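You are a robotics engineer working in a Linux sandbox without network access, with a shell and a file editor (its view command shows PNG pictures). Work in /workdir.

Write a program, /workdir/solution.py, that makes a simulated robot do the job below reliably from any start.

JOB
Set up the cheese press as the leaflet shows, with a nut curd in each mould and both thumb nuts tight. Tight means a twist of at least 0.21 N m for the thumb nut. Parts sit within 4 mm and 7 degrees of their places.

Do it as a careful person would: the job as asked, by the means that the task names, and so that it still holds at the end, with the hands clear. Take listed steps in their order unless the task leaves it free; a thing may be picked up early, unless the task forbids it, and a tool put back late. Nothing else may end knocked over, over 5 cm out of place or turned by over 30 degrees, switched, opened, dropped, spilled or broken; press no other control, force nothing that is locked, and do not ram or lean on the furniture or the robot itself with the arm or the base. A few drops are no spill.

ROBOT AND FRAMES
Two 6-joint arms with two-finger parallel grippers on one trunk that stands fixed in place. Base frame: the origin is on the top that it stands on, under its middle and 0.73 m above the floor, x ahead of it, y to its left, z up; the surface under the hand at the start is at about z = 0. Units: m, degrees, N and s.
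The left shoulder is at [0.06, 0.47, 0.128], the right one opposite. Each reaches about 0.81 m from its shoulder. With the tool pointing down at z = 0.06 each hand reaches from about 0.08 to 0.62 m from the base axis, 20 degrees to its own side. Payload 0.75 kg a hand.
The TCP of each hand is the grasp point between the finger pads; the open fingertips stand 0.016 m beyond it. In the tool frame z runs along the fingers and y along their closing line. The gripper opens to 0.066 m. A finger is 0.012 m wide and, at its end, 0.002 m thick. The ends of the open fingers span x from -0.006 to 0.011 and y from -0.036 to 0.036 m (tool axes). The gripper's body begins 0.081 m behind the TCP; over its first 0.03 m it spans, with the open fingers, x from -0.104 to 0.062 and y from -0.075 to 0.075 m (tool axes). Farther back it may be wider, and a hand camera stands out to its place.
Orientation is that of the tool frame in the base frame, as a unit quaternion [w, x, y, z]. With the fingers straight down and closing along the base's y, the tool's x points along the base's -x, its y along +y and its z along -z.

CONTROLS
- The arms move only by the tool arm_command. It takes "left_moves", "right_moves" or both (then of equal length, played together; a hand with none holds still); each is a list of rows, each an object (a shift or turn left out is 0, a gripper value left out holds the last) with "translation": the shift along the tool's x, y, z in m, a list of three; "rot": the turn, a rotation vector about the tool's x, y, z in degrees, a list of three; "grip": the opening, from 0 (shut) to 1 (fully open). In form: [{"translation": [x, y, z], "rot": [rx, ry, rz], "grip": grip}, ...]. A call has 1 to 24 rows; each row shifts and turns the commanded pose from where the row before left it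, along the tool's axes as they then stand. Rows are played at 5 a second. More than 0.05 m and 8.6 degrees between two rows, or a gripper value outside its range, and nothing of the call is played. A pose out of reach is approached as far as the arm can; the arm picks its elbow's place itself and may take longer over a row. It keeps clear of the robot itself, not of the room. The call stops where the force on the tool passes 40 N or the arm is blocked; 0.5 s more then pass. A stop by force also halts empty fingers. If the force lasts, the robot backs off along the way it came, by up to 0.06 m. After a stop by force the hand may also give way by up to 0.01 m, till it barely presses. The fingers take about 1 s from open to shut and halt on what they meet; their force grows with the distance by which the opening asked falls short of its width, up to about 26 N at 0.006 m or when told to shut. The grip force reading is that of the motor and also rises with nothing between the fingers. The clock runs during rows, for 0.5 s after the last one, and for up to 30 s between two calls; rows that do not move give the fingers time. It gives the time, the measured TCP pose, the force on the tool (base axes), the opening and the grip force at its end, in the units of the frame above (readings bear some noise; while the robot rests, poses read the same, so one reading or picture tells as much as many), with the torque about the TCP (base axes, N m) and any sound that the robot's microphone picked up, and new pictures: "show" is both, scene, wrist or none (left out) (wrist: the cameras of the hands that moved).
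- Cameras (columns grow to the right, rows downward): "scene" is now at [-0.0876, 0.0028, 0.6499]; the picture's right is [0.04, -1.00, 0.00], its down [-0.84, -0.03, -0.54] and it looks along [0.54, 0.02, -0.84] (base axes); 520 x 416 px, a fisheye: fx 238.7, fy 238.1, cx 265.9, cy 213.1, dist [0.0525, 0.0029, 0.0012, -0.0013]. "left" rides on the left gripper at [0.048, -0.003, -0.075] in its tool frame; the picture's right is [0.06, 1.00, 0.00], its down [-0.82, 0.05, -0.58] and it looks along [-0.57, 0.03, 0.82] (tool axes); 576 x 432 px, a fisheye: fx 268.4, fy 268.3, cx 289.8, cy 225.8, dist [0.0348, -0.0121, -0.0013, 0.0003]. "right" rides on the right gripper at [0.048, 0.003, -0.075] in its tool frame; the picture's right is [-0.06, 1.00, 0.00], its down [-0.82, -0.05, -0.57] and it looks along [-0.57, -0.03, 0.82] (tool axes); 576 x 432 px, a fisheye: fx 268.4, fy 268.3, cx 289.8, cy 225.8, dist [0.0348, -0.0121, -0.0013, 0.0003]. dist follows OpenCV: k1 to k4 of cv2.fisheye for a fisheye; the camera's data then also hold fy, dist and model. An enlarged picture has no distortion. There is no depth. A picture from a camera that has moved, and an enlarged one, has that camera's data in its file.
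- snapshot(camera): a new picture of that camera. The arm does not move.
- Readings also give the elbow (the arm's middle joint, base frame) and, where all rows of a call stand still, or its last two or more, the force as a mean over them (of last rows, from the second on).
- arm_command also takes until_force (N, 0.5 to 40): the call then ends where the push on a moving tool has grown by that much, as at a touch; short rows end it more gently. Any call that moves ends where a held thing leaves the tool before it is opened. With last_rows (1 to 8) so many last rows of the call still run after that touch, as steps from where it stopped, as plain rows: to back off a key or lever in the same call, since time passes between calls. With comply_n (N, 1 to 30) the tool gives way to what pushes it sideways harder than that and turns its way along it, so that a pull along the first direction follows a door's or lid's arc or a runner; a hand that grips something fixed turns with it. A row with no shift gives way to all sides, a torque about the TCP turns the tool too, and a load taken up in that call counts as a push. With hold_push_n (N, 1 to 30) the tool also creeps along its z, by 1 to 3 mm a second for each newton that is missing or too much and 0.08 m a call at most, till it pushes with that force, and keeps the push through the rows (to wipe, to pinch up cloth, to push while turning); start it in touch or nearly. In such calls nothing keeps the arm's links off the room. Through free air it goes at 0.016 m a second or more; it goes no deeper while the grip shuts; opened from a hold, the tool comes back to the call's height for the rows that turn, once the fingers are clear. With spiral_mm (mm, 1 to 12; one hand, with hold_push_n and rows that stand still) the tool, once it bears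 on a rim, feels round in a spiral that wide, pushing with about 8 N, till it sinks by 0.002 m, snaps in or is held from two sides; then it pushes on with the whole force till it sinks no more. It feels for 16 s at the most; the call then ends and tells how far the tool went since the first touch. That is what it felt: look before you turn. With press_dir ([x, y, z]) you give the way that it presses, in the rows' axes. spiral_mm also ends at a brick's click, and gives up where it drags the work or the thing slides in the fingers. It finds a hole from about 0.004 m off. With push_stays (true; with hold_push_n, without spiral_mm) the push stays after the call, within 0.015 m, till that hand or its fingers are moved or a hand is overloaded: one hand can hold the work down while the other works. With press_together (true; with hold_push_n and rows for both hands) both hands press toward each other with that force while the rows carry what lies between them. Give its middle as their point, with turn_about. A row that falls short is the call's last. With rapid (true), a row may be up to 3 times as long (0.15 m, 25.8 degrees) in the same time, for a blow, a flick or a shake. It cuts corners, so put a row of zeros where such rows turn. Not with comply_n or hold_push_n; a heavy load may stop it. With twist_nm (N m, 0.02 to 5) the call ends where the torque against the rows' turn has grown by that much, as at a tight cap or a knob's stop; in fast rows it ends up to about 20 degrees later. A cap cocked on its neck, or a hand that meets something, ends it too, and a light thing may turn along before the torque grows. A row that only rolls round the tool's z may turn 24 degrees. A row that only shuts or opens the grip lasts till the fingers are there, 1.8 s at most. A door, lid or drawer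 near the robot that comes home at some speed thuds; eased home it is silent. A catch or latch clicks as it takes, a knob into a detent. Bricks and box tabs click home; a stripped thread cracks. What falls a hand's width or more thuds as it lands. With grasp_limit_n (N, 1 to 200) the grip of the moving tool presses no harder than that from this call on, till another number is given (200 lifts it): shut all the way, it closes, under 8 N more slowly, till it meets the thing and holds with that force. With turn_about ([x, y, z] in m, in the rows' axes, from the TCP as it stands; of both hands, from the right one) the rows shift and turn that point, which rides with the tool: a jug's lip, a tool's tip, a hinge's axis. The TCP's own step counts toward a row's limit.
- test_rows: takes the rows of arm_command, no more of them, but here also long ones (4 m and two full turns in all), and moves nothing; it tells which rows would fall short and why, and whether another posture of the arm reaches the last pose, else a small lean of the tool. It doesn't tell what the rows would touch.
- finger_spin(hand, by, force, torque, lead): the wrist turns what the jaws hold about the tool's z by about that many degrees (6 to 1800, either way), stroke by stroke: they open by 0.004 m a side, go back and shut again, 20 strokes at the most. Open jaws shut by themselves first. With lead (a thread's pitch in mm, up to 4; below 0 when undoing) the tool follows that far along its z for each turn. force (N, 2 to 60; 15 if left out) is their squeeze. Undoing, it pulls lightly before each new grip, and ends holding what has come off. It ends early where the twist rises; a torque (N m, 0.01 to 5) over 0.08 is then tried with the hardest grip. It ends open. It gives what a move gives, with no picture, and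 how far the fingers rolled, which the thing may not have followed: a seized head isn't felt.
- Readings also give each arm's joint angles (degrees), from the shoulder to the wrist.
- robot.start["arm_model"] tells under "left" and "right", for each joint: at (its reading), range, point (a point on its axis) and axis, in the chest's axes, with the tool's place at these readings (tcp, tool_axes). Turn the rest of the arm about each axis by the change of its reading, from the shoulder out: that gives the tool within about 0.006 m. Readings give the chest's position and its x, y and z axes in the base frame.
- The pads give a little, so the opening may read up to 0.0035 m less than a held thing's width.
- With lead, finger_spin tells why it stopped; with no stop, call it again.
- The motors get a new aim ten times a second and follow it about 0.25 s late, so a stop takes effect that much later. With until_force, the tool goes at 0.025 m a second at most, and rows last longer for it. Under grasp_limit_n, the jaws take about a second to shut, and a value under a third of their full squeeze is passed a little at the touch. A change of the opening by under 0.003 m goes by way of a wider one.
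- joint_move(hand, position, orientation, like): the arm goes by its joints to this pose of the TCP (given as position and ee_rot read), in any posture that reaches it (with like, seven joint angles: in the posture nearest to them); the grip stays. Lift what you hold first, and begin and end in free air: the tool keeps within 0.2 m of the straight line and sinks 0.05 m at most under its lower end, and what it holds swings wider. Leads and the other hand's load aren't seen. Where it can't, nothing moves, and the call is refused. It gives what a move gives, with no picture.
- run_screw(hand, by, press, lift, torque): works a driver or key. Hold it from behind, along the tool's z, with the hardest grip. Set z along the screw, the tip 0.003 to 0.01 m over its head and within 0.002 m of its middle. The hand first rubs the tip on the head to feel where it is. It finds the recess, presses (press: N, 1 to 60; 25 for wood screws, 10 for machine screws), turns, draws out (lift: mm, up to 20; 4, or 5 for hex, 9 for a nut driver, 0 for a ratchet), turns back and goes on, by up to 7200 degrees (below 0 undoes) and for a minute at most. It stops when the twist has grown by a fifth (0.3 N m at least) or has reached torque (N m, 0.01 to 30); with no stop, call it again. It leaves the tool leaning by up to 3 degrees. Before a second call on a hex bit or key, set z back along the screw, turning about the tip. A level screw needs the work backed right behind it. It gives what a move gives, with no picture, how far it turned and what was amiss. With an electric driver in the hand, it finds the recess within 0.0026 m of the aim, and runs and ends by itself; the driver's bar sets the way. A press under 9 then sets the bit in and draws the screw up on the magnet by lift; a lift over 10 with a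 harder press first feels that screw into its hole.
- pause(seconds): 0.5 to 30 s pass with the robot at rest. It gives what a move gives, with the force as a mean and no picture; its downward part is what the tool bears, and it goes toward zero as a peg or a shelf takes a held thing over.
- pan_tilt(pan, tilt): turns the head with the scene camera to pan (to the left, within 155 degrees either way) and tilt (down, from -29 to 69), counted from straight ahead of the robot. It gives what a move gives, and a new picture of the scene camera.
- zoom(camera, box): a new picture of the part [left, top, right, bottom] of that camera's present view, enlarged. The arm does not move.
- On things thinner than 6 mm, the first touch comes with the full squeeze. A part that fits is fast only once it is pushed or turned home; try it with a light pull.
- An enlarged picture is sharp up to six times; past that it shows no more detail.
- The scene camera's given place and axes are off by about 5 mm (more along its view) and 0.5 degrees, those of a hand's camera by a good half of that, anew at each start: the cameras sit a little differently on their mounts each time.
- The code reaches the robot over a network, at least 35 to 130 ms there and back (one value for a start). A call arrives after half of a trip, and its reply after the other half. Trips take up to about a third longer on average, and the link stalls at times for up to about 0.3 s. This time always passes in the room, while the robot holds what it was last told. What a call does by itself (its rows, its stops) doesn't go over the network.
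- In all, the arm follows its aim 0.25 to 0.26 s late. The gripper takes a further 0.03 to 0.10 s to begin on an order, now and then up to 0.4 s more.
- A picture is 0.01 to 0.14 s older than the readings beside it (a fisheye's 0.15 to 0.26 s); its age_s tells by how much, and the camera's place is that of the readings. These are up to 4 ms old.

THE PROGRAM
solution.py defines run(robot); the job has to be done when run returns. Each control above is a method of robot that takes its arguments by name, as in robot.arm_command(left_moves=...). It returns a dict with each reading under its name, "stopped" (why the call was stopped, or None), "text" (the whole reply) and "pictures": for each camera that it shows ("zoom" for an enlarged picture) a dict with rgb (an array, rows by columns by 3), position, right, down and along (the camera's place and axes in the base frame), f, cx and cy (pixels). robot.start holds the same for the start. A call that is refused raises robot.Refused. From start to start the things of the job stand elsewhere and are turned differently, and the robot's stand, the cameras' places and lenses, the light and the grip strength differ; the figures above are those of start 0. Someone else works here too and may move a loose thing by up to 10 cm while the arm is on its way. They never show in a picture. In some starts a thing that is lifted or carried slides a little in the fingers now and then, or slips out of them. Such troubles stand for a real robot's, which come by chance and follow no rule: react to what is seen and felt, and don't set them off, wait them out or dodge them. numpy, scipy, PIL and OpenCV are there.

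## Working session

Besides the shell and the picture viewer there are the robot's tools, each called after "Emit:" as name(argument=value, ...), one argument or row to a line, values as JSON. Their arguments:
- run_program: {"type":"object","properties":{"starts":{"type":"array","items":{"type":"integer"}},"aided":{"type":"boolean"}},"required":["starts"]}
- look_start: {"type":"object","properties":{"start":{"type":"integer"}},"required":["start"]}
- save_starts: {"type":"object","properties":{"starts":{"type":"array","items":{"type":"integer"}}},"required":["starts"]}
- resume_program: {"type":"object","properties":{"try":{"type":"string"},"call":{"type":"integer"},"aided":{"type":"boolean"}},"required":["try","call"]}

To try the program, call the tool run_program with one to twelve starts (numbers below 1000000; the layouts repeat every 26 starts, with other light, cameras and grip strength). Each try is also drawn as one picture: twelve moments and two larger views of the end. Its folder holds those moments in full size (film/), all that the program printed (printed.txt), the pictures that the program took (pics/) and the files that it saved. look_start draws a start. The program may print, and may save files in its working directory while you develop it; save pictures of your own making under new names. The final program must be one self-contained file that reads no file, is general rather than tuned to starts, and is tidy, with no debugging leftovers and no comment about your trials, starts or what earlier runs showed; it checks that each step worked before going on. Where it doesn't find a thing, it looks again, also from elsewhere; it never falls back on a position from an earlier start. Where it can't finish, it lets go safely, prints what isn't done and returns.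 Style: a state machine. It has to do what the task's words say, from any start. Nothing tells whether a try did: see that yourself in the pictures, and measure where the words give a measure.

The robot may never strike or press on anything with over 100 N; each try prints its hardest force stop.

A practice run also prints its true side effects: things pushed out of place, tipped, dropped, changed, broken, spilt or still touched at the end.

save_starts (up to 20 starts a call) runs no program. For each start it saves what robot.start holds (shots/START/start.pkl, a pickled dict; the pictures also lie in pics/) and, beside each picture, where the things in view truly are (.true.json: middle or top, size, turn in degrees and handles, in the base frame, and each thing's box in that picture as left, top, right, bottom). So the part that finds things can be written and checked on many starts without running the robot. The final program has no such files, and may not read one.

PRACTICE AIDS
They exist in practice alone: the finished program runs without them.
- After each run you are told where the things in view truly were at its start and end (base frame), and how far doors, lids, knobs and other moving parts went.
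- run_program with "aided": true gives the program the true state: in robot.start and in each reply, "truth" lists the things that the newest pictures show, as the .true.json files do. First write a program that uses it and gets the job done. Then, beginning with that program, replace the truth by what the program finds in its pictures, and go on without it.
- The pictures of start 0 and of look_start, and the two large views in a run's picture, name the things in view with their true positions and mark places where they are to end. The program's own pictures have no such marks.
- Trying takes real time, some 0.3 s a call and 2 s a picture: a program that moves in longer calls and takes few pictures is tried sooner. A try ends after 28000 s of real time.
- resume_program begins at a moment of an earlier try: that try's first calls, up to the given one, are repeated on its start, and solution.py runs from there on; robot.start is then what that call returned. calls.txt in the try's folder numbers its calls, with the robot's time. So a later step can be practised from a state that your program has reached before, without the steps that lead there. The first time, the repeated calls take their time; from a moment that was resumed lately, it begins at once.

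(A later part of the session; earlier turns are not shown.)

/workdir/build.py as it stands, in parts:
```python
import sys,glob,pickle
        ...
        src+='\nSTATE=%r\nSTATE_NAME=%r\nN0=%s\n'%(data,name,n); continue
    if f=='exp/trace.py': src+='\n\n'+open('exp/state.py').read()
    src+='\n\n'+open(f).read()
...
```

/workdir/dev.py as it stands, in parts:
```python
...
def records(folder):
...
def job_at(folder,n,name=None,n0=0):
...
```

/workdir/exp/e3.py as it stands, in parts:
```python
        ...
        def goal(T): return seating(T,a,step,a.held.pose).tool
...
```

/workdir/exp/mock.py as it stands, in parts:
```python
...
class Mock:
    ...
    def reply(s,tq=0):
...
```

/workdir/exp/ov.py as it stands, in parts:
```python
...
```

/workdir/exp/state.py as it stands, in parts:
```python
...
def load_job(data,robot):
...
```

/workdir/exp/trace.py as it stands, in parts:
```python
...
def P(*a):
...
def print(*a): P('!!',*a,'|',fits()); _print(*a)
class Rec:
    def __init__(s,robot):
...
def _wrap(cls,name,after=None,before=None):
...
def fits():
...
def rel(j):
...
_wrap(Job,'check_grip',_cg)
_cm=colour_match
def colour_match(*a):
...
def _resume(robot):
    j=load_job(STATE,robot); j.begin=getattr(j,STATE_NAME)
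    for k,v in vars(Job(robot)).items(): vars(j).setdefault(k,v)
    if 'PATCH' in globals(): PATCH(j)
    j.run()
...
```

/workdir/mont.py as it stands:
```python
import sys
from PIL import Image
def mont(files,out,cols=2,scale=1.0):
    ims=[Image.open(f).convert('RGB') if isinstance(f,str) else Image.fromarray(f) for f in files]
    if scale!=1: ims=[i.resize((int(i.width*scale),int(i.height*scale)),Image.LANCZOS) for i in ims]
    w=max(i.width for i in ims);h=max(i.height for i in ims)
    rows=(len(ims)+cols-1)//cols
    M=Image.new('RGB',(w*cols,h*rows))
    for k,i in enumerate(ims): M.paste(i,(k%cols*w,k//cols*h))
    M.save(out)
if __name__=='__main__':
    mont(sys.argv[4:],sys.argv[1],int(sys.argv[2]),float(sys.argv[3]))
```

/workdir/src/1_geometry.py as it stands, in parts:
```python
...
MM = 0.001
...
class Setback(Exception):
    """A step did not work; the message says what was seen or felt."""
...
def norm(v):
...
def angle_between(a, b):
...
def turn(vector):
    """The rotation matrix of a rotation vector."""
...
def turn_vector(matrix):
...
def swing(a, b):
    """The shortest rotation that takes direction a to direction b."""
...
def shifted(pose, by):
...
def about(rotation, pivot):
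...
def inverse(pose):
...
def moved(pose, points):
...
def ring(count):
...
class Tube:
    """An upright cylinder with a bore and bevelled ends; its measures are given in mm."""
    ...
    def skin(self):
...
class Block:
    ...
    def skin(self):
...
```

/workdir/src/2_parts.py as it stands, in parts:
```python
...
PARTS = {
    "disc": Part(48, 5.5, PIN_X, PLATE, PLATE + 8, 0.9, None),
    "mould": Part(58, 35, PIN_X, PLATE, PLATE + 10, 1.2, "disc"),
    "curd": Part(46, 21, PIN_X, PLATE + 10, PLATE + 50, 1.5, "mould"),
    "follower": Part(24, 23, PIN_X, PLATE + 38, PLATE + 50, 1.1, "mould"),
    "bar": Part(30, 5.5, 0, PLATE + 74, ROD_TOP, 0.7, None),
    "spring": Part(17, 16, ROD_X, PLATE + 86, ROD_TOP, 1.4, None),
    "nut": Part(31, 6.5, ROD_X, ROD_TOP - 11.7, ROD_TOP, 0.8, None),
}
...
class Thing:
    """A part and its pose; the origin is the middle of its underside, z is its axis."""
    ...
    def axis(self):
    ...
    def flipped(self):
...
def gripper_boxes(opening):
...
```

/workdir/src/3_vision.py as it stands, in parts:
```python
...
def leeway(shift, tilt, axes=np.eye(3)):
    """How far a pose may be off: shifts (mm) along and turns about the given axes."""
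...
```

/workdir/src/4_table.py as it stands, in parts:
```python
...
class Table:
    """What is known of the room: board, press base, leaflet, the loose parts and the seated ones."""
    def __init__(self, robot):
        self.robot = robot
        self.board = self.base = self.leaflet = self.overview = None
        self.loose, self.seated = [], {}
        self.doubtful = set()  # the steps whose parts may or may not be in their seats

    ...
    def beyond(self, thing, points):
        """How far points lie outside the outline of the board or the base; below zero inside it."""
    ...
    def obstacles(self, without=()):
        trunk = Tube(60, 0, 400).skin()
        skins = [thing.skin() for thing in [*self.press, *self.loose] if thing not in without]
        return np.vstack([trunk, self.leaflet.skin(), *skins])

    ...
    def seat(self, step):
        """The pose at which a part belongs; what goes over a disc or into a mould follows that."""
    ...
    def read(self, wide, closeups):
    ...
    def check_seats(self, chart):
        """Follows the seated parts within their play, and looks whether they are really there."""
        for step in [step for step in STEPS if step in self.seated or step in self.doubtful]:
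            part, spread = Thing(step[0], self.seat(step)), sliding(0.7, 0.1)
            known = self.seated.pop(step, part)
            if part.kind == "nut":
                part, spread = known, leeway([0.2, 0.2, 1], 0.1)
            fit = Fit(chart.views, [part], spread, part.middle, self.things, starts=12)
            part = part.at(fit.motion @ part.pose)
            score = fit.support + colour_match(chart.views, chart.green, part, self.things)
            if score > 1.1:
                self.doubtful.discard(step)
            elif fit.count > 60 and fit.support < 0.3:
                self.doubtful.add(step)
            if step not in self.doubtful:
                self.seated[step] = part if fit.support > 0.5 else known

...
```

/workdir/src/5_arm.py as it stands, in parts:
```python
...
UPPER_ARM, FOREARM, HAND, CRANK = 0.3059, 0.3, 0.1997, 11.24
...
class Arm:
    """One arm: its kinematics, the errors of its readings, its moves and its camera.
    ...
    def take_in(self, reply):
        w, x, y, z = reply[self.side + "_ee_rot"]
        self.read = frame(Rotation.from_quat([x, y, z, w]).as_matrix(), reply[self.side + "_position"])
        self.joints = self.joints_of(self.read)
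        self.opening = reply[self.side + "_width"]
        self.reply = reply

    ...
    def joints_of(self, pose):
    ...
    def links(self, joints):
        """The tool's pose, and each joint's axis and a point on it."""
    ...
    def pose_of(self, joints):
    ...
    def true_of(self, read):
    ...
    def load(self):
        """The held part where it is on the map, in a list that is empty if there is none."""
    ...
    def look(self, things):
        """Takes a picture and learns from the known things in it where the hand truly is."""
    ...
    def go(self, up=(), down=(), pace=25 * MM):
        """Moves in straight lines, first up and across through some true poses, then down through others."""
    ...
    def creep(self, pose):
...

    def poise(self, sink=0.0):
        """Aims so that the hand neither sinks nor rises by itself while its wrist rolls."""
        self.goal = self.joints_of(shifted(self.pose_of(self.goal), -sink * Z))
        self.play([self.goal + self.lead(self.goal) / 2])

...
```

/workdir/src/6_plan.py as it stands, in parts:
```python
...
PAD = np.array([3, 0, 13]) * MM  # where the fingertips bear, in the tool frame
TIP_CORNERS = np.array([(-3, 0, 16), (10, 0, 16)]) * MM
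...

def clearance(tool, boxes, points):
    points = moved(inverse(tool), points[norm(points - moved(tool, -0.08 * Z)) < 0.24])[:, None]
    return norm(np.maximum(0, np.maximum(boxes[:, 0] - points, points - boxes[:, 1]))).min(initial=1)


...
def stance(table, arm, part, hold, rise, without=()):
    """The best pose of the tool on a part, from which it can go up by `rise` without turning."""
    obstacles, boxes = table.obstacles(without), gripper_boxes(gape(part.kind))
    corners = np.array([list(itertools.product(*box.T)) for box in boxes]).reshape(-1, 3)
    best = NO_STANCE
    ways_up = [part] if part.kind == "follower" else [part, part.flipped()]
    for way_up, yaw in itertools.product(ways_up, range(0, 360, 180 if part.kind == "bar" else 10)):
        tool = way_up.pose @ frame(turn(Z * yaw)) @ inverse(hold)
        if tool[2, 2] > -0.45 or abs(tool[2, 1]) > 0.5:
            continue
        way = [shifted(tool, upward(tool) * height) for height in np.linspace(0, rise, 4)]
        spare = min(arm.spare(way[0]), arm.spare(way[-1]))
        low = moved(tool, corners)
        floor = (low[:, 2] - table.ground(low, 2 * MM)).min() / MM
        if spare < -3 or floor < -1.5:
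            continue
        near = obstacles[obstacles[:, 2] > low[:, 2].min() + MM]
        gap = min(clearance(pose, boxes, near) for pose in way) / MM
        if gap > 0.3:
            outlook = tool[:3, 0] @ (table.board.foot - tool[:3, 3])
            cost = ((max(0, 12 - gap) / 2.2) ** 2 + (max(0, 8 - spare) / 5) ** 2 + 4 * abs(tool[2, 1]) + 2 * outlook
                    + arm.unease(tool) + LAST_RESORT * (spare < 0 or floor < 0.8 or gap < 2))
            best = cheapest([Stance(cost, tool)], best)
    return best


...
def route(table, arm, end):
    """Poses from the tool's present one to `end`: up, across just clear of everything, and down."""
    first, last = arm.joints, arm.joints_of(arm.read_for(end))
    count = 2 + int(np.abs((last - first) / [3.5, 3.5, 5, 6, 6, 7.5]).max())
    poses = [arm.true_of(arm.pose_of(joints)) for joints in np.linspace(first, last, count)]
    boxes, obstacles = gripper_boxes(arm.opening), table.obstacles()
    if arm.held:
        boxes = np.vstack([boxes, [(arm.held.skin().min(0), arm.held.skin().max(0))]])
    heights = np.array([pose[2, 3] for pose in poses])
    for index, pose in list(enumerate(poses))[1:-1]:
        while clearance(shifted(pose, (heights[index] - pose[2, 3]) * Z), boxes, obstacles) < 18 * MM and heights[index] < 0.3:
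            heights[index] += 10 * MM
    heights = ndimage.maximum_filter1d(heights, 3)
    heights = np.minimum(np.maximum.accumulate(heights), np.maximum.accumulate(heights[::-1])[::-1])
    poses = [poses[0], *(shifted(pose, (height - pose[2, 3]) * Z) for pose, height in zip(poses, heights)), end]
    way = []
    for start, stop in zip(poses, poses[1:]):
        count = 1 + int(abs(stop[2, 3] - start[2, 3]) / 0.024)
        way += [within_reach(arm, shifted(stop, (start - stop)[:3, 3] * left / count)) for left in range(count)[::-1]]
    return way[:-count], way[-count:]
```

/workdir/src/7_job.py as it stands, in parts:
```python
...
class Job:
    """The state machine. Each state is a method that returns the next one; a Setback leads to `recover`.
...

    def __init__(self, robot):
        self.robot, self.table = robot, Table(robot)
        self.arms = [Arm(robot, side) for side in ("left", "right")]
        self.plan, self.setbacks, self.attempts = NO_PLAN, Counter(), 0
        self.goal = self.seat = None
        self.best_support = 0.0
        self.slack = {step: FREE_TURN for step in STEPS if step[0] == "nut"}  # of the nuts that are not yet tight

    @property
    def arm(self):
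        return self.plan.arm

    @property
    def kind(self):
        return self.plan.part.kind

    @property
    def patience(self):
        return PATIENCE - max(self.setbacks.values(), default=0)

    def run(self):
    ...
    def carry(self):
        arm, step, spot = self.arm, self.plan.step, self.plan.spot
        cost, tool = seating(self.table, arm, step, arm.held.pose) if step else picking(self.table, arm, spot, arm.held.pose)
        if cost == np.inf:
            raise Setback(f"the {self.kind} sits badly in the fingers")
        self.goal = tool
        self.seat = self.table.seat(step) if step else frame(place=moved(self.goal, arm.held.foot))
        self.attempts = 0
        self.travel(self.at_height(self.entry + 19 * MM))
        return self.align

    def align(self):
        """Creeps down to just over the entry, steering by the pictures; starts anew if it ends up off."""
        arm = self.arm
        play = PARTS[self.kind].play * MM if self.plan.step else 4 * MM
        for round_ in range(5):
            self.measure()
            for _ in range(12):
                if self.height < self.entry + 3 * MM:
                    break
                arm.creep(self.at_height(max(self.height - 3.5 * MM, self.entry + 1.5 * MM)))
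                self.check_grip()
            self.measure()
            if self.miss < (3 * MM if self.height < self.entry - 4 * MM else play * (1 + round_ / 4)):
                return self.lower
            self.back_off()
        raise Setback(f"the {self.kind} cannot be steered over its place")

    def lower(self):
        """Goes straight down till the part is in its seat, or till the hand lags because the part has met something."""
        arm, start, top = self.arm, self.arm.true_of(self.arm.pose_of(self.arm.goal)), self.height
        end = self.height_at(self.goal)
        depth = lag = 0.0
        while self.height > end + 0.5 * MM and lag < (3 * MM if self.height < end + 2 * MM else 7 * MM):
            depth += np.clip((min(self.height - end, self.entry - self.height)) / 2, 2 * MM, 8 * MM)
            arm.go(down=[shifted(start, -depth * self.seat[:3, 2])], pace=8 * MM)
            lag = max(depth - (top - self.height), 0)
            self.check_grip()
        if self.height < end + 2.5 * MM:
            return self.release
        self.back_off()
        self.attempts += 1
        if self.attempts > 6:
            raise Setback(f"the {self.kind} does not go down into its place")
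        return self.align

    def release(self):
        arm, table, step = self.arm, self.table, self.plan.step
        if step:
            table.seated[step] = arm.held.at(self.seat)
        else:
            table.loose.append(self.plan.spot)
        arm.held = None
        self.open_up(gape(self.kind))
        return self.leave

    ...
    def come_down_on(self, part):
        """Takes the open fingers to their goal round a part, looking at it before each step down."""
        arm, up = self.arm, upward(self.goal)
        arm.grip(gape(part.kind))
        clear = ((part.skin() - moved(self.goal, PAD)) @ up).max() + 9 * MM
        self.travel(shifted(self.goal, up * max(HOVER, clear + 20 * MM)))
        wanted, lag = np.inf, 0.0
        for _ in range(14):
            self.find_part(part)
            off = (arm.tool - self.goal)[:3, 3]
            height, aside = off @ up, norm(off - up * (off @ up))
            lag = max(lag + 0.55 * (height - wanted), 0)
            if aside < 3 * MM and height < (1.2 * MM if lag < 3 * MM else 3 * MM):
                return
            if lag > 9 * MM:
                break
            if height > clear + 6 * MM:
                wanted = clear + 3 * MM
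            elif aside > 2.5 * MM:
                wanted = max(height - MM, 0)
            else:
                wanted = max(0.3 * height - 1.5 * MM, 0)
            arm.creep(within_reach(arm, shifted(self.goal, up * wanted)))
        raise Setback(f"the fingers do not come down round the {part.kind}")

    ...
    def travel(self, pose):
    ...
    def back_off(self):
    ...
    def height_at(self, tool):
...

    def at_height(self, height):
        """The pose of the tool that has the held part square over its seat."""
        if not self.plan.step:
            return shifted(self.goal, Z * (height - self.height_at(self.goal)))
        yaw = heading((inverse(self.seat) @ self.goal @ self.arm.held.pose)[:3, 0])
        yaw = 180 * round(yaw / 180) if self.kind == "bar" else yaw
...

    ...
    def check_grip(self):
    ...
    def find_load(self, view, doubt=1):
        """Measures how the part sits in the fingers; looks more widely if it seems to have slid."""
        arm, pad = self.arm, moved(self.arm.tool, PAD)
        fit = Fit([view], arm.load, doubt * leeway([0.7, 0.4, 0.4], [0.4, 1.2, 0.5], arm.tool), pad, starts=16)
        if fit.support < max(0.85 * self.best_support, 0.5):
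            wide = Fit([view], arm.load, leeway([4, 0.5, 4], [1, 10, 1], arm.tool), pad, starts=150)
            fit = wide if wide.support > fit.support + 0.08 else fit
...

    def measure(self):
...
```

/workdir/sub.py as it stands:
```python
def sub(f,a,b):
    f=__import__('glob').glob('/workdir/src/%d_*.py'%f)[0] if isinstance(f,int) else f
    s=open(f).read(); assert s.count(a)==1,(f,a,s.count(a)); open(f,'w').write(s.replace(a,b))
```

View /workdir/v/a.png

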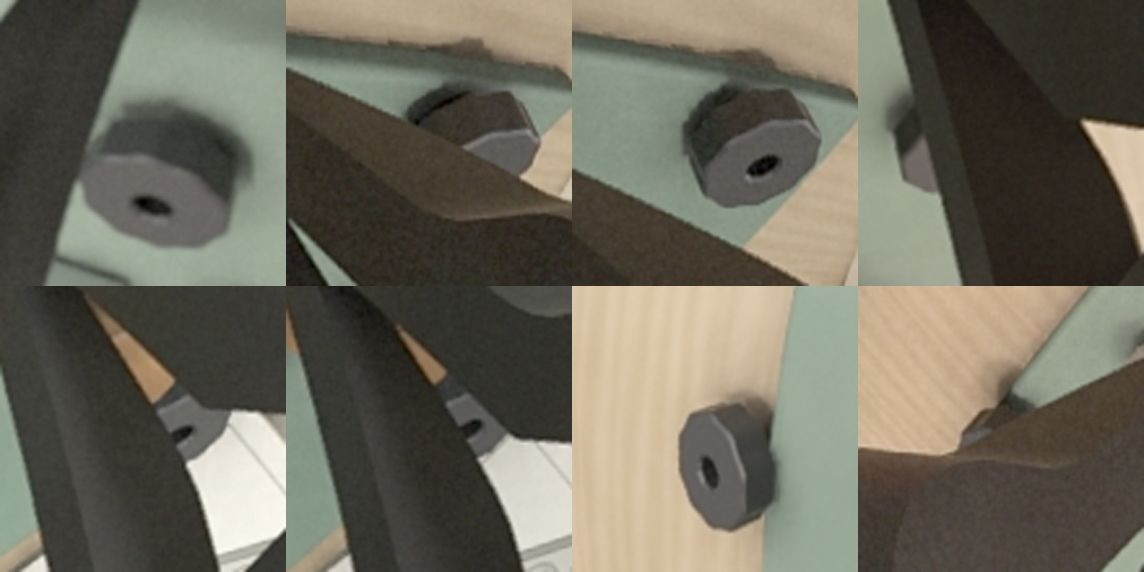

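```bash
cd /workdir && python3 exp/seg.py 025_start36 610 | cut -c1-170; python3 exp/seg.py 025_start38 180 | cut -c1-170; sed -n '/^\[704 /,/recover/p' runs/025_start33/log.txt | cut -c1-150; grep -B1 '^\[704 ' runs/025_start33/log.txt | head -1;  sed -n '/^\[359 .*reach/,/recover/p' runs/025_start52/log.txt | cut -c1-220; grep -B1 '^\[359 .*reach' runs/025_start52/log.txt | head -1; grep -A11 "^== nut" runs/025_start52/log.txt | tail -12 | cut -c1-150
```

```text
== bar ('bar', 0) right cost 2.6 at [422.  -15.7  10.4] tilt 0 pitch 0 x -22 spot None
 held 615 w 29.1 [-21.8 0.1 17.5] [0. 0.] all:0.86/101[-0.1,
 meas 666 rel [-0.1 0.5 55.6] tilt [0.2 -0.1] yaw 0.15 miss 0.8 held [-22.4 0. 17.5] al81/132 ba96/122 al74/261 pr74/933 pr74/942 ba81/668
   low [-0.3 0.5 53. ] [0.5 -0.7 13. ] [0.6 -0.9 8.3] tilt [-0.3 0.2] yaw -0.01 F [1.3, 1.0, 2.5]
 meas 746 rel [-0.1 -0.4 57.5] tilt [-0.1 -0. ] yaw -0.17 miss 0.7 held [-22.8 0. 18.1] al82/126 ba95/119 al75/263 pr74/938 pr74/961 ba80/661
   low [-0.6 -0.6 54.4] [0.2 -1. 3.9] [0.4 -0.9 2.5] tilt [-0.9 0.3] yaw -0.12 F [2.7, 4.8, 8.5]
 meas 813 rel [-0.2 0.2 54.3] tilt [0.5 -0.2] yaw 0.18 miss 0.5 held [-22.9 -0. 18.1] al82/132 ba96/125 al75/264 pr73/933 pr74/932 ba80/671
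   low [0.3 0.1 52.8] [0.1 0.3 1.8] [0.1 0.3 1.7] tilt [-0. 0.3] yaw -0.00 F [2.4, 3.7, 14.9]
 meas 859 rel [-0.5 0.3 55.7] tilt [0.6 -0.6] yaw -0.01 miss 0.6 held [-23.1 -0. 15.9] al84/135 ba96/131 al75/264 pr73/932 pr74/951 ba79/670
   low [0.1 -0.1 54.4] [-0.8 0.5 3.6] [-0.9 0.4 0.3] tilt [0.9 -0.8] yaw -0.11 F [3.9, 8.2, 3.5]
== mould ('mould', -1) right cost 0.5 at [120.6  62.6  -0.1] tilt 0 pitch 0 x 3 spot None
 held 189 w 55.5 [2.6 0. 48.4] [-0. -0.1] all:0.83/286[-0.2,
 meas 197 rel [0.2 0.6 11.6] tilt [0.2 0.2] miss 0.6 held [3.4 -0.1 52.9] al81/426 mo84/165 pr80/306 di69/41
   low [-0.2 0.9 9.9] [1.1 -0.3 0.1] [1.5 -0.6 -0. ] tilt [-0.2 0.6] F [-0.8, -1.6, 21.5]
 meas 212 rel [-0.3 -0.7 12.6] tilt [0.1 -0. ] miss 0.8 held [3.4 -0.7 52.5] al80/416 mo83/166 pr80/291 di71/40
   low [0. -0.9 10.8] [1. -0.5 0.2] [1.8 -1. -0. ] tilt [-0.4 0.2] F [-0.7, -0.9, 21.5]
 meas 228 rel [0.1 -0.1 11.3] tilt [0.2 -0. ] miss 0.2 held [3.5 -1.1 52.2] al81/433 mo80/168 pr80/299 di75/41
   low [-0.1 0.3 9.4] [0.7 -0.2 0.3] [1. -0.4 -0. ] tilt [-0.3 0.4] F [0.1, -0.5, 21.8]
 meas 244 rel [0.3 0.4 11.2] tilt [-0. -0.] miss 0.5 held [3.5 -1.5 51.8] al80/434 mo81/167 pr80/295 di64/40
   low [0.1 0.2 9.4] [1.3 -0.7 0.2] [1.6 -0.9 -0. ] tilt [-0.6 0.4] F [0.0, -0.7, 22.0]
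 meas 259 rel [0.2 0.6 12.2] tilt [-0.2 -0.2] miss 0.6 held [3.4 -2. 51.3] al81/431 mo81/166 pr82/296 di71/41
   low [0.2 0.6 10. ] [1.4 -1.2 -0.1] [1.9 -1.2 -1.1] tilt [-0.7 0.5] F [-1.3, -1.5, 18.0]
[704 849s] reach
   part 708 off [-19.9   1.2 -43.4] all:0.81/123[-0.7,-1.7,0.7] nut:0.68/73[-0.1,-0.3,0.1] col0.98
   part 710 off [ -9.5  -1.1 -25.1] all:0.71/107[0.3,-0.1,-0.3] nut:0.65/82[0.,-0.2,-0.3] col0.91
   part 712 off [-2.4 -1.6 -8.1] all:0.71/110[0.5,-0.3,-0.6] nut:0.68/61[0.5,-0.2,-0.5] col0.89
   part 714 off [-0.9 -0.9 -3.5] all:0.67/109[0.4,-0.3,-0.3] nut:0.59/92[0.3,-0.2,-0.3] col0.91
   part 716 off [-1.2 -0.7 -4.1] all:0.69/109[0.1,-0.1,-0.3] nut:0.59/98[-0.,-0.1,-0.2] col0.91
   part 718 off [-1.1 -0.8 -4.2] all:0.68/108[0.1,-0.1,-0.1] nut:0.62/99[0.,0.,0.] col0.89
      TEXT 719 arm_command ['stopped in row 2 (left hand): the force on the tool passed its limit at 41 N (the readings are from after the stop); the 
!! Setback in reach: the left arm stopped in row 2 (left hand): the force on the tool passed its limit at 41 N (the readings are from after the stop);
[719 878s] recover
== nut None left cost 5.0 at [184.4 203.7   3.7] tilt 18 pitch 0 x 3 spot [225.   -1.5  10. ]
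[359 516s] reach
   part 362 off [  0.6   2.1 -45.9] all:0.77/212[0.8,-0.3,-0.2] follower:0.71/117[0.,0.1,0.,] col0.90
   part 364 off [ -0.3  -0.8 -24.7] all:0.76/213[-0.2,0.,,0.5] follower:0.74/128[-0.1,-0.,,0.1] col0.88
      TEXT 365 arm_command ["right hand out of reach, approached as far as the arm can: row 4 (row 4: the arm would meet the robot's body; short by 0.003 m and 0.0 degrees)"]
!! Setback in reach: the right arm out of reach | 
[365 530s] recover
== follower ('follower', -1) right cost 0.5 at [ 205.5 -435.7   10. ] tilt 0 pitch 0 x 3 spot None
== nut ('nut', 1) right cost -0.1 at [208.2   9.7  10. ] tilt 0 pitch 0 x 3 spot None
[744 968s] reach
   part 748 off [ -3.1   0.6 -43.4] all:0.75/196[-0.9,-0.4,1.6] nut:0.60/66[0.1,-0.1,-0.,] col0.92
   part 750 off [ -1.4   0.7 -19.7] all:0.73/192[-0.5,0.1,1.4] nut:0.57/73[0.4,0.,-0.1] col0.94
   part 752 off [-1.3  0.  -2.4] all:0.75/191[-1.1,0.2,0.9] nut:0.50/98[-0.2,-0.,-0.,] col0.94
   part 754 off [-1.1  0.  -1.1] all:0.74/191[-0.3,0.1,1.,] nut:0.53/60[0.2,-0.1,-0.1] col0.94
[754 993s] grasp
   held 757 w 30.0 [ 2.3 -0.  20.1] [ 0.5 -0.2] all:0.85/130[-0.,,0.8,1.,] nut:0.57/71[1.2,-0.,-1.6]
[757 996s] carry
[758 1000s] align
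   meas 759 rel [ 0.9  3.1 30.7] tilt [-0.4  0.4] miss 3.2 held [ 2.4  0.1 20.1] all:0.77/312[0.9,-0.3,-1.2] nut:0.62/72[-0.2,-0.1,-0.,] press:0.72/32
      align rel [-0.   0.1 26.7] tilt [-0.1  0.3] F [-0.3, -0.2, 1.9]
```

```bash
cd /workdir && python3 exp/ov.py 2 .5 025_start33:719:recover:100,20,480,330 025_start52:365:recover:100,20,480,330; python3 - <<'E'
exec(open('dev.py').read())
j=job_at('runs/025_start52',365,'recover'); print(j.arm.joints,j.goal[:3,0],j.arm.read[:3,3]-j.arm.shoulder*[1,1,0])
F=open('runs/025_start52/states.pkl','rb')
while True:
    a,b,data=pickle.load(F)
    if a>365 and b=='grasp': j=load_job(data,None); print(j.arm.joints,j.goal[:3,0],j.arm.read[:3,3]-j.arm.shoulder*[1,1,0]); break
j=job_at('runs/025_start33',719,'recover')
for t in (j.goal,):
    c=moved(t,np.array([list(itertools.product(*b.T)) for b in gripper_boxes(.047)[[0,5]]]).reshape(-1,3)[1::2]); print(c[:,2]*1000,j.table.beyond(j.table.board,c)*1000)
for i,(n,k,r) in enumerate(itertools.islice(records('runs/025_start33'),720)):
    if i>708 and n=='arm_command': print(i,r['left_position'],r['left_wrist_force'])
E
```

```text
[ 12.28 -31.82 153.02   0.06  57.99 -35.9 ] [-0.64 -0.77  0.  ] [0.15 0.03 0.06]
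[ 11.8  -28.78 154.58  -0.16  53.86  -7.  ] [-0.94 -0.35  0.01] [0.15 0.03 0.04]
[6.64 6.83 2.61 2.79 8.54 8.72 4.5  4.69] [12.12 10.63 23.87 22.38 -3.36 -4.85  8.39  6.9 ]
709 [0.1735, 0.1851, 0.05] [0.1, -1.4, 2.9]
711 [0.1728, 0.1866, 0.0308] [-1.3, -1.0, 2.2]
713 [0.1735, 0.1874, 0.0258] [-4.4, 0.0, 18.7]
715 [0.1735, 0.1876, 0.0262] [-8.8, 4.7, 28.0]
717 [0.1735, 0.1875, 0.0263] [-10.2, 8.5, 29.4]
719 [0.173, 0.1866, 0.0265] [-1.1, 4.5, 3.3]
```

View /workdir/v/a.png

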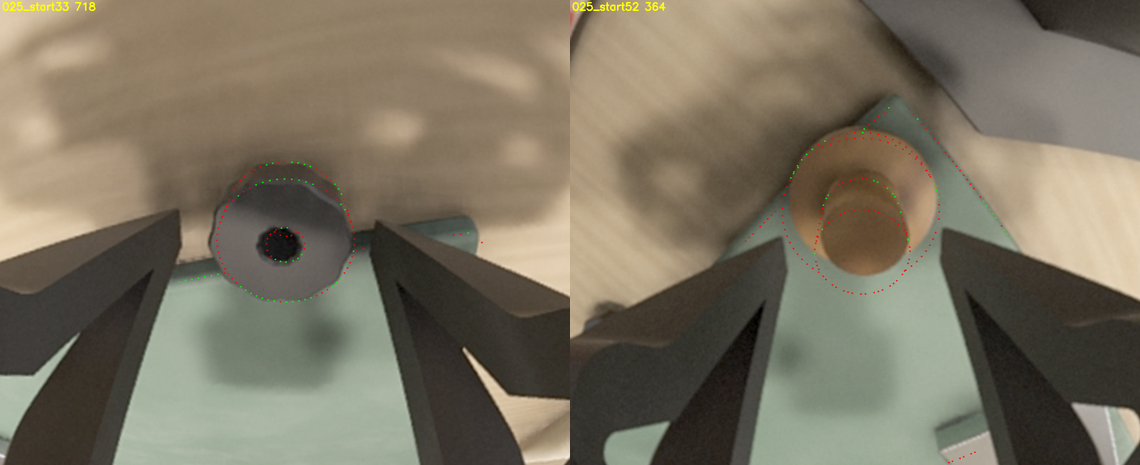

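```bash
cd /workdir && python3 - <<'E'
import re,glob,collections,numpy as np
D=collections.defaultdict(list)
for f in glob.glob('runs/025_*/log.txt'):
    for l in open(f):
        m=re.match(r"   seat (\{\('(\w+)'|set\(\)).*?(OK|NOT SEEN)",l)
        if m:
            for k,s,n,c in re.findall(r' (\w+):(\d\d)/(\d+) c(\d\d)',l):
                D[k,m[3] if k==m[2] else 'later'].append((int(s),int(n),int(c)))
for k,v in sorted(D.items()):
    v=np.array(v)
    if k[1]=='NOT SEEN': print(k,[tuple(x) for x in v[np.argsort(v[:,0])][:5].tolist()])
    else: w=v[v[:,1]>(60 if k[1]=='later' else -1)]; print(k,len(v),[tuple(x) for x in w[np.argsort(w[:,0])][:5].tolist()],'med',np.median(v,0))
E
```

```text
('bar', 'NOT SEEN') [(23, 343, 1)]
('bar', 'OK') 8 [(84, 388, 84), (89, 335, 98), (90, 336, 94), (92, 327, 94), (92, 480, 92)] med [ 92.  336.   93.5]
('bar', 'later') 62 [(82, 351, 75), (82, 346, 74), (82, 348, 73), (82, 352, 79), (83, 373, 75)] med [ 91. 315.  85.]
('curd', 'OK') 24 [(44, 35, 74), (57, 31, 85), (64, 29, 91), (67, 29, 91), (67, 29, 89)] med [72.  30.  93.5]
('curd', 'later') 199 [(83, 82, 97)] med [ 0.  0. 50.]
('disc', 'NOT SEEN') [(10, 109, 1), (10, 109, 1)]
('disc', 'OK') 24 [(89, 185, 98), (89, 187, 98), (90, 142, 99), (90, 145, 97), (91, 204, 99)] med [ 93. 155.  99.]
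('disc', 'later') 279 [(44, 108, 57), (80, 73, 91), (89, 187, 98), (91, 142, 99), (91, 142, 99)] med [ 0.  0. 50.]
('follower', 'NOT SEEN') [(37, 98, 2), (37, 99, 1), (38, 99, 1), (39, 106, 1), (39, 105, 1)]
('follower', 'OK') 24 [(61, 116, 91), (64, 202, 93), (69, 311, 94), (69, 311, 94), (69, 107, 89)] med [ 71.5 111.5  93. ]
('follower', 'later') 144 [(61, 64, 70), (62, 63, 60), (62, 64, 64), (64, 61, 62), (65, 62, 59)] med [71. 41. 69.]
('mould', 'NOT SEEN') [(10, 248, 81), (10, 247, 81), (89, 250, 99), (90, 250, 99)]
('mould', 'OK') 19 [(75, 223, 99), (76, 211, 99), (79, 276, 99), (79, 276, 99), (80, 210, 99)] med [ 84. 224.  99.]
('mould', 'later') 233 [(66, 150, 99), (67, 168, 98), (67, 166, 98), (67, 168, 98), (67, 150, 98)] med [ 78. 201.  98.]
('nut', 'NOT SEEN') [(15, 70, 18), (16, 70, 18), (69, 107, 90), (69, 107, 89)]
('nut', 'OK') 24 [(58, 76, 86), (59, 75, 92), (61, 75, 90), (61, 74, 90), (62, 68, 88)] med [65. 76. 91.]
('nut', 'later') 51 [(56, 70, 92), (58, 76, 88), (58, 70, 92), (59, 70, 94), (59, 69, 90)] med [65. 72. 90.]
('spring', 'OK') 24 [(59, 45, 82), (63, 47, 77), (64, 49, 77), (64, 47, 82), (65, 49, 82)] med [69. 49. 77.]
('spring', 'later') 91 [(73, 81, 70)] med [73. 20. 73.]
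```

```bash
cd /workdir && python3 - <<'E'
from sub import sub
import glob
sub(4,'''            score = fit.support + colour_match(chart.views, chart.green, part, self.things)
            if score > 1.1:
''','''            coloured = colour_match(chart.views, chart.green, part, self.things) > 0.4
            if coloured and fit.support > (0.3 if part.kind == "curd" else 0.45):
''')
sub(4,'''        self.robot = robot
        self.board''','''        self.robot = robot
        pedestals = [tube.skin() + arm.shoulder * [1, 1, 0] for arm in arms for tube in (Tube(65, 0, 170), Tube(100, 0, 15))]
        self.body = np.vstack([Tube(60, 0, 400).skin(), *pedestals])
        self.board''')
sub(4,'def __init__(self, robot):','def __init__(self, robot, arms):')
sub(4,'''        trunk = Tube(60, 0, 400).skin()
''','')
sub(4,'[trunk, self.leaflet','[self.body, self.leaflet')
sub(7,'''        self.robot, self.table = robot, Table(robot)
        self.arms = [Arm(robot, side) for side in ("left", "right")]
''','''        self.robot, self.arms = robot, [Arm(robot, side) for side in ("left", "right")]
        self.table = Table(robot, self.arms)
''')
sub(6,'''    corners = np.array([list(itertools.product(*box.T)) for box in boxes]).reshape(-1, 3)
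''','''    corners = np.array([(x, y, high[2]) for low, high in boxes for x in np.linspace(low[0], high[0], 6) for y in (low[1], high[1])])
''')
f=glob.glob('src/7_*')[0]; s=open(f).read()
a=s.index('    def align(self)'); b=s.index('    def release(self)')
s=s[:a]+'''    def align(self):
        """Creeps down to just over the entry, steering by the pictures; starts anew if it ends up off."""
        arm = self.arm
        play = PARTS[self.kind].play * MM if self.plan.step else 4 * MM
        for round_ in range(5):
            self.measure()
            for _ in range(16):
                left = self.height - self.entry
                if left < 3 * MM:
                    break
                arm.creep(self.at_height(self.entry + np.clip(left - 3.5 * MM, 1.5 * MM, 0.8 * left)))
                self.check_grip()
            self.measure()
            if self.miss < (3 * MM if self.height < self.entry - 4 * MM else play * (1 + round_ / 3)):
                return self.lower
            self.back_off()
        raise Setback(f"the {self.kind} cannot be steered over its place")

    def lower(self):
        """Goes straight down till the part is in its seat. Where it meets something first, the wrist feels round."""
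        arm, start, top = self.arm, self.arm.true_of(self.arm.pose_of(self.arm.goal)), self.height
        end = self.height_at(self.goal) if self.kind == "curd" and self.plan.step else 0.0
        depth, circles = 0.0, [4 * MM, 3 * MM, 2 * MM] if self.plan.step else []
        while self.height > end + 0.5 * MM:
            strain = max((depth - top + self.height) / (5.5 * MM), arm.push / 11)
            if strain > (0.6 if self.height < end + 2.5 * MM else 1.7):
                break
            if strain > 1 and circles:
                arm.stir(circles.pop() * (1 if self.height > self.entry - 4 * MM else 0.5))
            else:
                depth += np.clip(min(self.height - end, self.entry - self.height) / 2, 2 * MM, 6 * MM)
                arm.go(down=[shifted(start, -depth * self.seat[:3, 2])], pace=8 * MM)
            self.check_grip()
        self.find_load(arm.look(self.table.things))
        if self.height < np.clip(self.entry - 5 * MM, end + 3 * MM, end + 8 * MM) and self.slant < 8:
            return self.release
        self.back_off()
        self.attempts += 1
        if self.attempts > 3:
            raise Setback(f"the {self.kind} does not go down into its place")
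        return self.align

'''+s[b:]
open(f,'w').write(s)
sub(7,'''    def at_height(self, height):''','''    @property
    def slant(self):
        return angle_between(self.arm.load[0].axis, self.seat[:3, 2]) if self.plan.step else 0.0

    def at_height(self, height):''')
sub(7,'''arm.tool), pad, starts=16)''','''arm.tool), pad, press, 16)''')
sub(7,'''leeway([4, 0.5, 4], [1, 10, 1], arm.tool), pad, starts=150)''','''leeway([2.5, 0.5, 6], [1, 10, 1], arm.tool), pad, press, 200)''')
sub(7,'''arm, pad = self.arm, moved(self.arm.tool, PAD)''','''arm, pad, press = self.arm, moved(self.arm.tool, PAD), self.table.press''')
sub(7,'''self.travel(self.at_height(self.entry + 19 * MM))''','''self.travel(self.at_height(self.entry + 15 * MM + slide_room(arm.held)))''')
sub(6,'''def clearance(tool''','''def slide_room(held):
    """How far a held part can slide down before it leaves the fingers."""
    return max(TIP_CORNERS[0, 2] - (held.foot + held.axis * held.height)[2], 5 * MM)


def clearance(tool''')
sub(6,'''arm.held.skin().max(0))]])''','''arm.held.skin().max(0) + slide_room(arm.held) * Z)]])''')
sub(5,'''        self.opening = reply[self.side + "_width"]
''','''        self.opening, self.push = reply[self.side + "_width"], reply[self.side + "_wrist_force"][2]
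''')
sub(5,'''    def poise(self''','''    def stir(self, radius):
        """Leads the fingertips once round a small circle by the wrist alone, whose joints hardly stick."""
        pose, wrist = self.pose_of(self.aim), self.links(self.aim)[2][-1]
        tilts = np.degrees(radius / HAND) * (ring(10) + 0.7 * np.outer(np.tile(ring(5)[:, 1], 2), Z))
        self.play([self.joints_of(about(turn(tilt), wrist) @ pose) for tilt in (*tilts, tilts[0], 0 * Z)])

    def poise(self''')
sub(7,'''            if aside < 3 * MM and height < (1.2 * MM if lag < 3 * MM else 3 * MM):
                return
            if lag > 9 * MM:
                break
''','''            strain = max(lag / (3 * MM), arm.push / 10)
            if aside < 3 * MM and height < (1.2 * MM if strain < 1 else min(0.35 * part.height, 6 * MM)):
                return
            if strain > 2.2:
                break
''')
for k,a,b in (('disc','PLATE + 8, 0.9','PLATE + 8, 1.2'),('mould','PLATE + 10, 1.2','PLATE + 10, 1.4'),('f','PLATE + 50, 1.1','PLATE + 50, 1.3'),('bar','ROD_TOP, 0.7','ROD_TOP, 1.1'),('nut','ROD_TOP, 0.8','ROD_TOP, 1.1')): sub(2,a,b)
sub('exp/trace.py',"_cm=colour_match","_wrap(Arm,'stir',before=lambda s,r:P('      lower STIR rel [%.1f] tilt'%(r*1000)))\n_wrap(Job,'lower',lambda s,r:P('   end',Rec.me.n,rel(s),'held',s.arm.held.foot*1000,fits()))\n_cm=colour_match")
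sub('exp/trace.py',"    if 'PATCH' in globals()","    j0=Job(robot)\n    for o,n in zip([j.table,*j.arms],[j0.table,*j0.arms]):\n        for k,v in vars(n).items(): vars(o).setdefault(k,v)\n    if 'PATCH' in globals()")
E
cat > exp/stop.py <<'E'
# stop after the next survey
_ch=Job.choose
def _stop(s):
    _stop.n+=1
    return None if _stop.n>=globals().get('STOPS',1) else _ch(s)
_stop.n=0; _stop.__name__='choose'; Job.choose=_stop
E
python3 build.py exp/trace.py exp/stop.py runs/025_start27:623:lower; sed -n 620,626p runs/025_start27/calls.txt | cut -c1-150
```

```text
1873 lines
620 779.4 s arm_command
621 779.4 s snapshot
622 780.9 s arm_command
623 780.9 s snapshot
624 782.2 s arm_command
625 783.1 s arm_command
626 784.1 s arm_command
```

Emit:
resume_program(
  try="025_start27",
  call=623,
)

```text
start 27: the program ran to its end; ended at 836 s after 43 calls; force stops 0; side effects: none; picture: runs/026_start27/film.png
truly, at the start (base frame, m): press base middle [0.347, -0.128, 0.083], turned 90.0 degrees; drain disc middle [0.385, 0.216, 0.015], turned 28.0 degrees; drain disc middle [0.45, -0.435, 0.015], turned 107.0 degrees; cheese mould middle [0.178, 0.028, 0.032], turned 0.0 degrees; cheese mould middle [0.164, -0.258, 0.03], turned -70.0 degrees; nut curd middle [0.179, 0.202, 0.021], turned 90.0 degrees; nut curd middle [0.243, -0.096, 0.024], turned -71.0 degrees; wooden follower middle [0.482, 0.007, 0.028], turned 0.0 degrees; wooden follower middle [0.289, -0.478, 0.026], turned 109.0 degrees; press spring middle [0.324, 0.198, 0.022], turned -58.0 degrees; press spring middle [0.48, -0.292, 0.022], turned -156.0 degrees; cross bar middle [0.425, -0.11, 0.016], turned -90.0 degrees; thumb nut middle [0.273, 0.248, 0.018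], turned 138.0 degrees; thumb nut middle [0.546, -0.385, 0.008], turned 5.0 degrees; green prep board middle [0.35, -0.11, 0.005], turned -90.0 degrees; leaflet middle [0.623, -0.11, 0.133], turned -90.0 degrees
truly, at the end (base frame, m): press base middle [0.347, -0.128, 0.083], turned 90.0 degrees; cheese mould middle [0.346, -0.171, 0.051], turned 38.0 degrees; cheese mould middle [0.347, -0.086, 0.051], turned -10.0 degrees; wooden follower middle [0.347, -0.085, 0.082], turned -1.0 degrees; wooden follower middle [0.345, -0.172, 0.082], turned 76.0 degrees; press spring middle [0.347, -0.028, 0.124], turned -69.0 degrees; press spring middle [0.347, -0.227, 0.124], turned -176.0 degrees; cross bar middle [0.347, -0.128, 0.106], turned -90.0 degrees; thumb nut middle [0.347, -0.028, 0.151], turned 136.0 degrees; thumb nut middle [0.347, -0.228, 0.152], turned -25.0 degrees; cream cloth middle [0.357, 0.4, 0.009], its own corners [[0.234, 0.305, 0.001], [0.241, 0.456, 0.001], [0.479, 0.5, 0.001], [0.478, 0.34, 0.001]], 43% lying open; red cloth middle [0.339, -0.614, 0.005], its own corners [[0.474, -0.544, 0.001], [0.467, -0.689, 0.001], [0.217, -0.715, 0.001], [0.209, -0.578, 0.001]], 56% lying open; green prep board middle [0.35, -0.11, 0.005], turned -90.0 degrees; leaflet middle [0.623, -0.11, 0.133], turned -90.0 degrees
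```

```bash
cd /workdir && cut -c1-150 runs/026_start27/log.txt | sed 's/  */ /g'
```

```text
[623 781s] lower
 lower rel [ 0.1 -0.5 9.2] tilt [-0.7 -0.5] F [4.4, -7.7, 5.1]
 lower rel [-0.1 -0.5 9.1] tilt [-0.3 -0.2] F [0.5, 0.3, 2.6]
 lower rel [ 0.1 -0.4 9.2] tilt [-0.3 -0.3] F [-1.7, 4.4, -1.0]
 lower rel [ 0. -0.5 9.1] tilt [-0.3 -0.2] F [5.2, -9.7, 10.9]
 lower rel [-0.4 -0.7 9. ] tilt [-0.1 -0.1] F [4.8, -7.7, 11.7]
 lower STIR rel [2.0] tilt
 lower rel [ 1.9 -0.3 9.4] tilt [-0.2 0. ] F [-0.5, 0.8, 4.1]
 lower STIR rel [3.0] tilt
 lower rel [ 1.1 -3. 8.9] tilt [ 0.1 -0. ] F [3.0, -3.2, 8.8]
 lower STIR rel [4.0] tilt
 lower rel [-0.5 -3.3 9.1] tilt [0.3 0.5] F [7.0, -11.5, 13.1]
 lower rel [-0.5 -3.3 9.1] tilt [0.3 0.5] F [5.5, -10.3, 12.5]
 lower rel [-0.6 -3.3 9. ] tilt [0.6 0.5] F [5.5, -8.7, 14.5]
 end 635 rel [ 0.5 -1.3 27.9] tilt [0.3 0.3] held [ 2.3 -0. 24.6] all:0.73/252[0.2,-0.1,-0.2] nut:0.60/66[-0.,,0.,,0.1]
[635 800s] align
 meas 636 rel [ 0.3 -1.5 28.3] tilt [0.4 0.3] miss 1.6 held [ 2.3 0. 24.6] all:0.74/256[-0.1,0.1,-0.7] nut:0.61/66[0.1,-0.,-0.,] press:0.67/263[-0
 align rel [ 1. -0.6 21. ] tilt [-0. -0.1] F [-1.2, 1.6, 0.0]
 align rel [ 1.3 -0.1 16.3] tilt [-0.4 -0.3] F [2.1, -5.7, 4.0]
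 align rel [-0. -0.2 11.7] tilt [-0.4 -0.3] F [2.5, -5.6, 4.0]
 meas 640 rel [ 0. -0.3 12.5] tilt [-0.3 -0.2] miss 0.3 held [ 2.3 0. 24.6] all:0.76/245[-0.2,-0.2,-1.1] nut:0.62/66[-0.,0.,-0.] press:0.70/239[-
[640 804s] lower
 lower rel [-0.6 -0.1 10.4] tilt [-0.2 -0.2] F [3.6, -5.7, 6.0]
 lower rel [-0.9 -0.3 10.3] tilt [-0.1 -0.1] F [5.4, -7.4, 12.1]
 lower STIR rel [2.0] tilt
 lower rel [ 0.3 0.8 10.3] tilt [-0.3 0.1] F [-5.6, 10.4, -3.4]
 lower rel [ 0.1 0.9 10.2] tilt [-0.2 0. ] F [-1.4, 4.2, 0.7]
 lower rel [-0.7 0.3 10.2] tilt [0.3 0.4] F [3.4, -7.7, 13.4]
 lower STIR rel [3.0] tilt
 lower rel [-0.9 -2.4 10.1] tilt [0.5 0.9] F [1.2, 1.7, 4.1]
 lower STIR rel [4.0] tilt
 lower rel [-2.3 -2.8 7.5] tilt [0.6 1. ] F [6.3, -9.8, 6.6]
 lower rel [-2.3 -2.7 5.5] tilt [0.6 1. ] F [6.7, -9.8, 4.5]
 lower rel [-2.3 -2.6 3.7] tilt [0.5 0.9] F [6.3, -9.7, 5.1]
 lower rel [-2.4 -2.9 0.7] tilt [0.5 0.9] F [7.6, -10.5, 5.8]
 lower rel [-2.6 -2.8 -1.7] tilt [0.6 0.9] F [6.1, -9.8, 4.6]
 end 652 rel [-2.8 -2.6 -1.7] tilt [1.9 1.6] held [ 1.9 -0.2 24.3] all:0.77/241[0.2,-0.2,0.5] nut:0.62/66[-0.1,-0.1,0.3]
[652 822s] release
[653 823s] leave
[654 825s] survey
 seat {('nut', 1)} OK base:0.80/236[-0.1,0.1,0.,] disc:00/0 c50 disc:00/0 c50 mould:72/111 c97 mould:78/110 c99 curd:00/0 c50 curd:00/0 c50 follower
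 map 0 of 0 []
```

```bash
cd /workdir && cat > exp/t8.py <<'E'
exec(open('dev.py').read())
for d in sorted(sum([glob.glob('runs/%s_*'%a) for a in sys.argv[1:]],[])):
    F=open(d+'/states.pkl','rb'); prev=None
    while True:
        try: a,b,data=pickle.load(F)
        except EOFError: break
        if b not in('carry','lower'): continue
        j=load_job(data,None); h=j.arm.held
        if b=='carry':
            prev=Thing(h.kind,inverse(j.goal)@j.plan.part.pose)
            if prev.axis[2]>0: prev=prev.flipped()
        m=h.pose@inverse(prev.pose); sh=(moved(m,PAD)-PAD)*1000; ro=turn_vector(swing(prev.axis,h.axis))
        if norm(sh)>2.5 or norm(ro)>3.5: print(d[5:],a,b,h.kind,'pitch %.0f'%np.degrees(-prev.axis[0]),sh.round(1),ro.round(1))
        prev=h
E
python3 exp/t8.py 024 025 | sed 's/  */ /g'
```

```text
024_start27 228 carry curd pitch -0 [ 0.1 -0.2 -2.8] [-0.1 -1. -0. ]
024_start27 361 carry follower pitch -15 [ 2.5 -0.4 -6.8] [-1.2 2.2 -0.3]
024_start28 464 carry spring pitch 0 [1.3 0.1 1.1] [ 0.7 -3.8 -0. ]
024_start28 517 carry spring pitch -57 [-4.3 -0.1 1.6] [ 0. 8.3 -1. ]
024_start29 269 carry curd pitch -15 [ 0.6 -0. -2.7] [ 0.1 -0.4 0. ]
024_start29 393 carry follower pitch -1 [-484.1 -121.3 -3.1] [ 12. -10.1 2.1]
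024_start29 407 lower follower pitch -11 [ 0.3 0.1 -2.2] [-1.2 -5.3 -0.3]
024_start29 805 lower nut pitch 0 [ 0. -0.2 0.3] [ 0.2 -3.6 -0. ]
024_start31 154 lower mould pitch 0 [-0.1 0. -0. ] [ 0.2 -4.8 0. ]
024_start31 176 carry mould pitch -7 [-136.1 -217.9 1.5] [12.5 2.4 1. ]
024_start31 590 carry spring pitch -0 [-0.8 0.2 1. ] [-0. 3.9 0. ]
025_start27 473 carry spring pitch 0 [ 1.4 -0.1 -2.1] [ 0.5 0.9 -0. ]
025_start27 623 lower nut pitch 15 [-3.4 0.2 4.8] [-0.1 -1. 0. ]
025_start27 746 carry nut pitch 14 [-304. -73.5 -57.4] [-0. -0.6 0. ]
025_start33 271 carry curd pitch 15 [-0.5 -0.3 -3.8] [-0.1 -0.2 0. ]
025_start34 140 carry mould pitch 15 [-0.5 -0. -5.5] [ 0.5 0.1 -0.1]
025_start34 283 lower follower pitch 1 [0.4 0.1 2.6] [0.3 1.1 0. ]
025_start34 391 lower follower pitch 10 [0.8 0.1 3.7] [-0.9 2.7 0.2]
025_start34 414 carry follower pitch 1 [-271.4 28.1 10.3] [-0.6 11.3 0.1]
025_start34 578 lower bar pitch 15 [-0.4 -0. -0.4] [-0. -3.9 0. ]
025_start35 30 lower disc pitch 0 [0.5 0.1 6.1] [-0.1 -0.2 0. ]
025_start35 142 carry disc pitch 1 [ -74.7 -130.7 -6.6] [-1.1 -0.2 0. ]
025_start35 312 lower mould pitch 15 [ 0.9 -0. 4.4] [-0.1 -3.5 0. ]
025_start35 428 carry mould pitch 14 [-294.5 330.8 52.6] [ 0.5 -2.5 -0.1]
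025_start35 467 lower mould pitch 0 [-0.2 0. 17.6] [ 0.4 1.6 -0. ]
025_start35 798 carry spring pitch 15 [-2.2 -0.1 -4.4] [-0.1 2.9 0. ]
025_start36 25 carry disc pitch -0 [-2. -0.3 -2.5] [0.3 0.7 0. ]
025_start36 139 carry mould pitch 0 [-0.5 -0.2 -2.5] [ 0.3 -0.3 -0. ]
025_start36 334 lower follower pitch -0 [-0. 0.2 3.6] [ 0.9 2.9 -0. ]
025_start36 371 lower follower pitch 2 [ 0.1 -0. 4.6] [ 0.2 2.9 -0. ]
025_start36 460 lower follower pitch 11 [-0.1 0.2 -0.3] [ 0.3 3.6 -0.1]
025_start36 481 carry follower pitch 0 [-239.9 155.5 14.4] [ 0.6 14.8 -0.2]
025_start36 859 lower bar pitch -0 [ 0.1 0. -0.3] [ 0.1 -4.2 -0. ]
025_start36 950 carry spring pitch -0 [-1. 0.7 -3. ] [ 0.4 -1.1 -0. ]
025_start37 334 carry follower pitch -15 [-1.5 -0.1 -2.8] [0.7 0.8 0.2]
025_start37 376 carry bar pitch -0 [-1.5 -0.2 -2.1] [-0. -0.3 -0. ]
025_start37 550 carry nut pitch 0 [-1.8 -0.1 -1. ] [ 0.4 -3.8 0. ]
025_start37 594 carry nut pitch -0 [-2.4 -0.1 1.1] [-0.2 -1.1 -0. ]
025_start38 197 lower mould pitch 0 [-0. -0. 4.5] [ 0.1 1.4 -0. ]
025_start38 340 lower curd pitch -15 [0.4 0.1 5.3] [-0.2 -2.3 -0.1]
025_start38 433 lower follower pitch -13 [-1.2 0.1 6. ] [ 0.8 -1.3 0.2]
025_start38 452 lower follower pitch -15 [-1. -0.1 3.4] [-0.2 -0. -0. ]
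025_start38 555 carry follower pitch -14 [-144.3 -11.5 -99.4] [ 1.3 -5.2 0.3]
025_start38 763 lower spring pitch 1 [-0.5 -0.1 2.7] [ 0.2 3.3 -0. ]
025_start52 290 carry curd pitch -0 [-0.4 -0.1 -2.9] [-0.3 -0.6 -0. ]
025_start52 331 carry curd pitch 0 [-0.1 -0. -2.9] [-0.1 -0.7 -0. ]
```

```bash
cd /workdir && grep "grasp$\|carry$" runs/025_start27/log.txt | tail -7 | tr '\n' ' '; python3 exp/ov.py 3 1 025_start27:615:grasp:225,125,355,255 025_start27:618:carry:225,125,355,255 025_start37:550:carry:225,125,355,255
```

```text
[560 710s] grasp [563 712s] carry [615 770s] grasp [618 773s] carry [746 905s] carry [783 955s] grasp [786 958s] carry 
```

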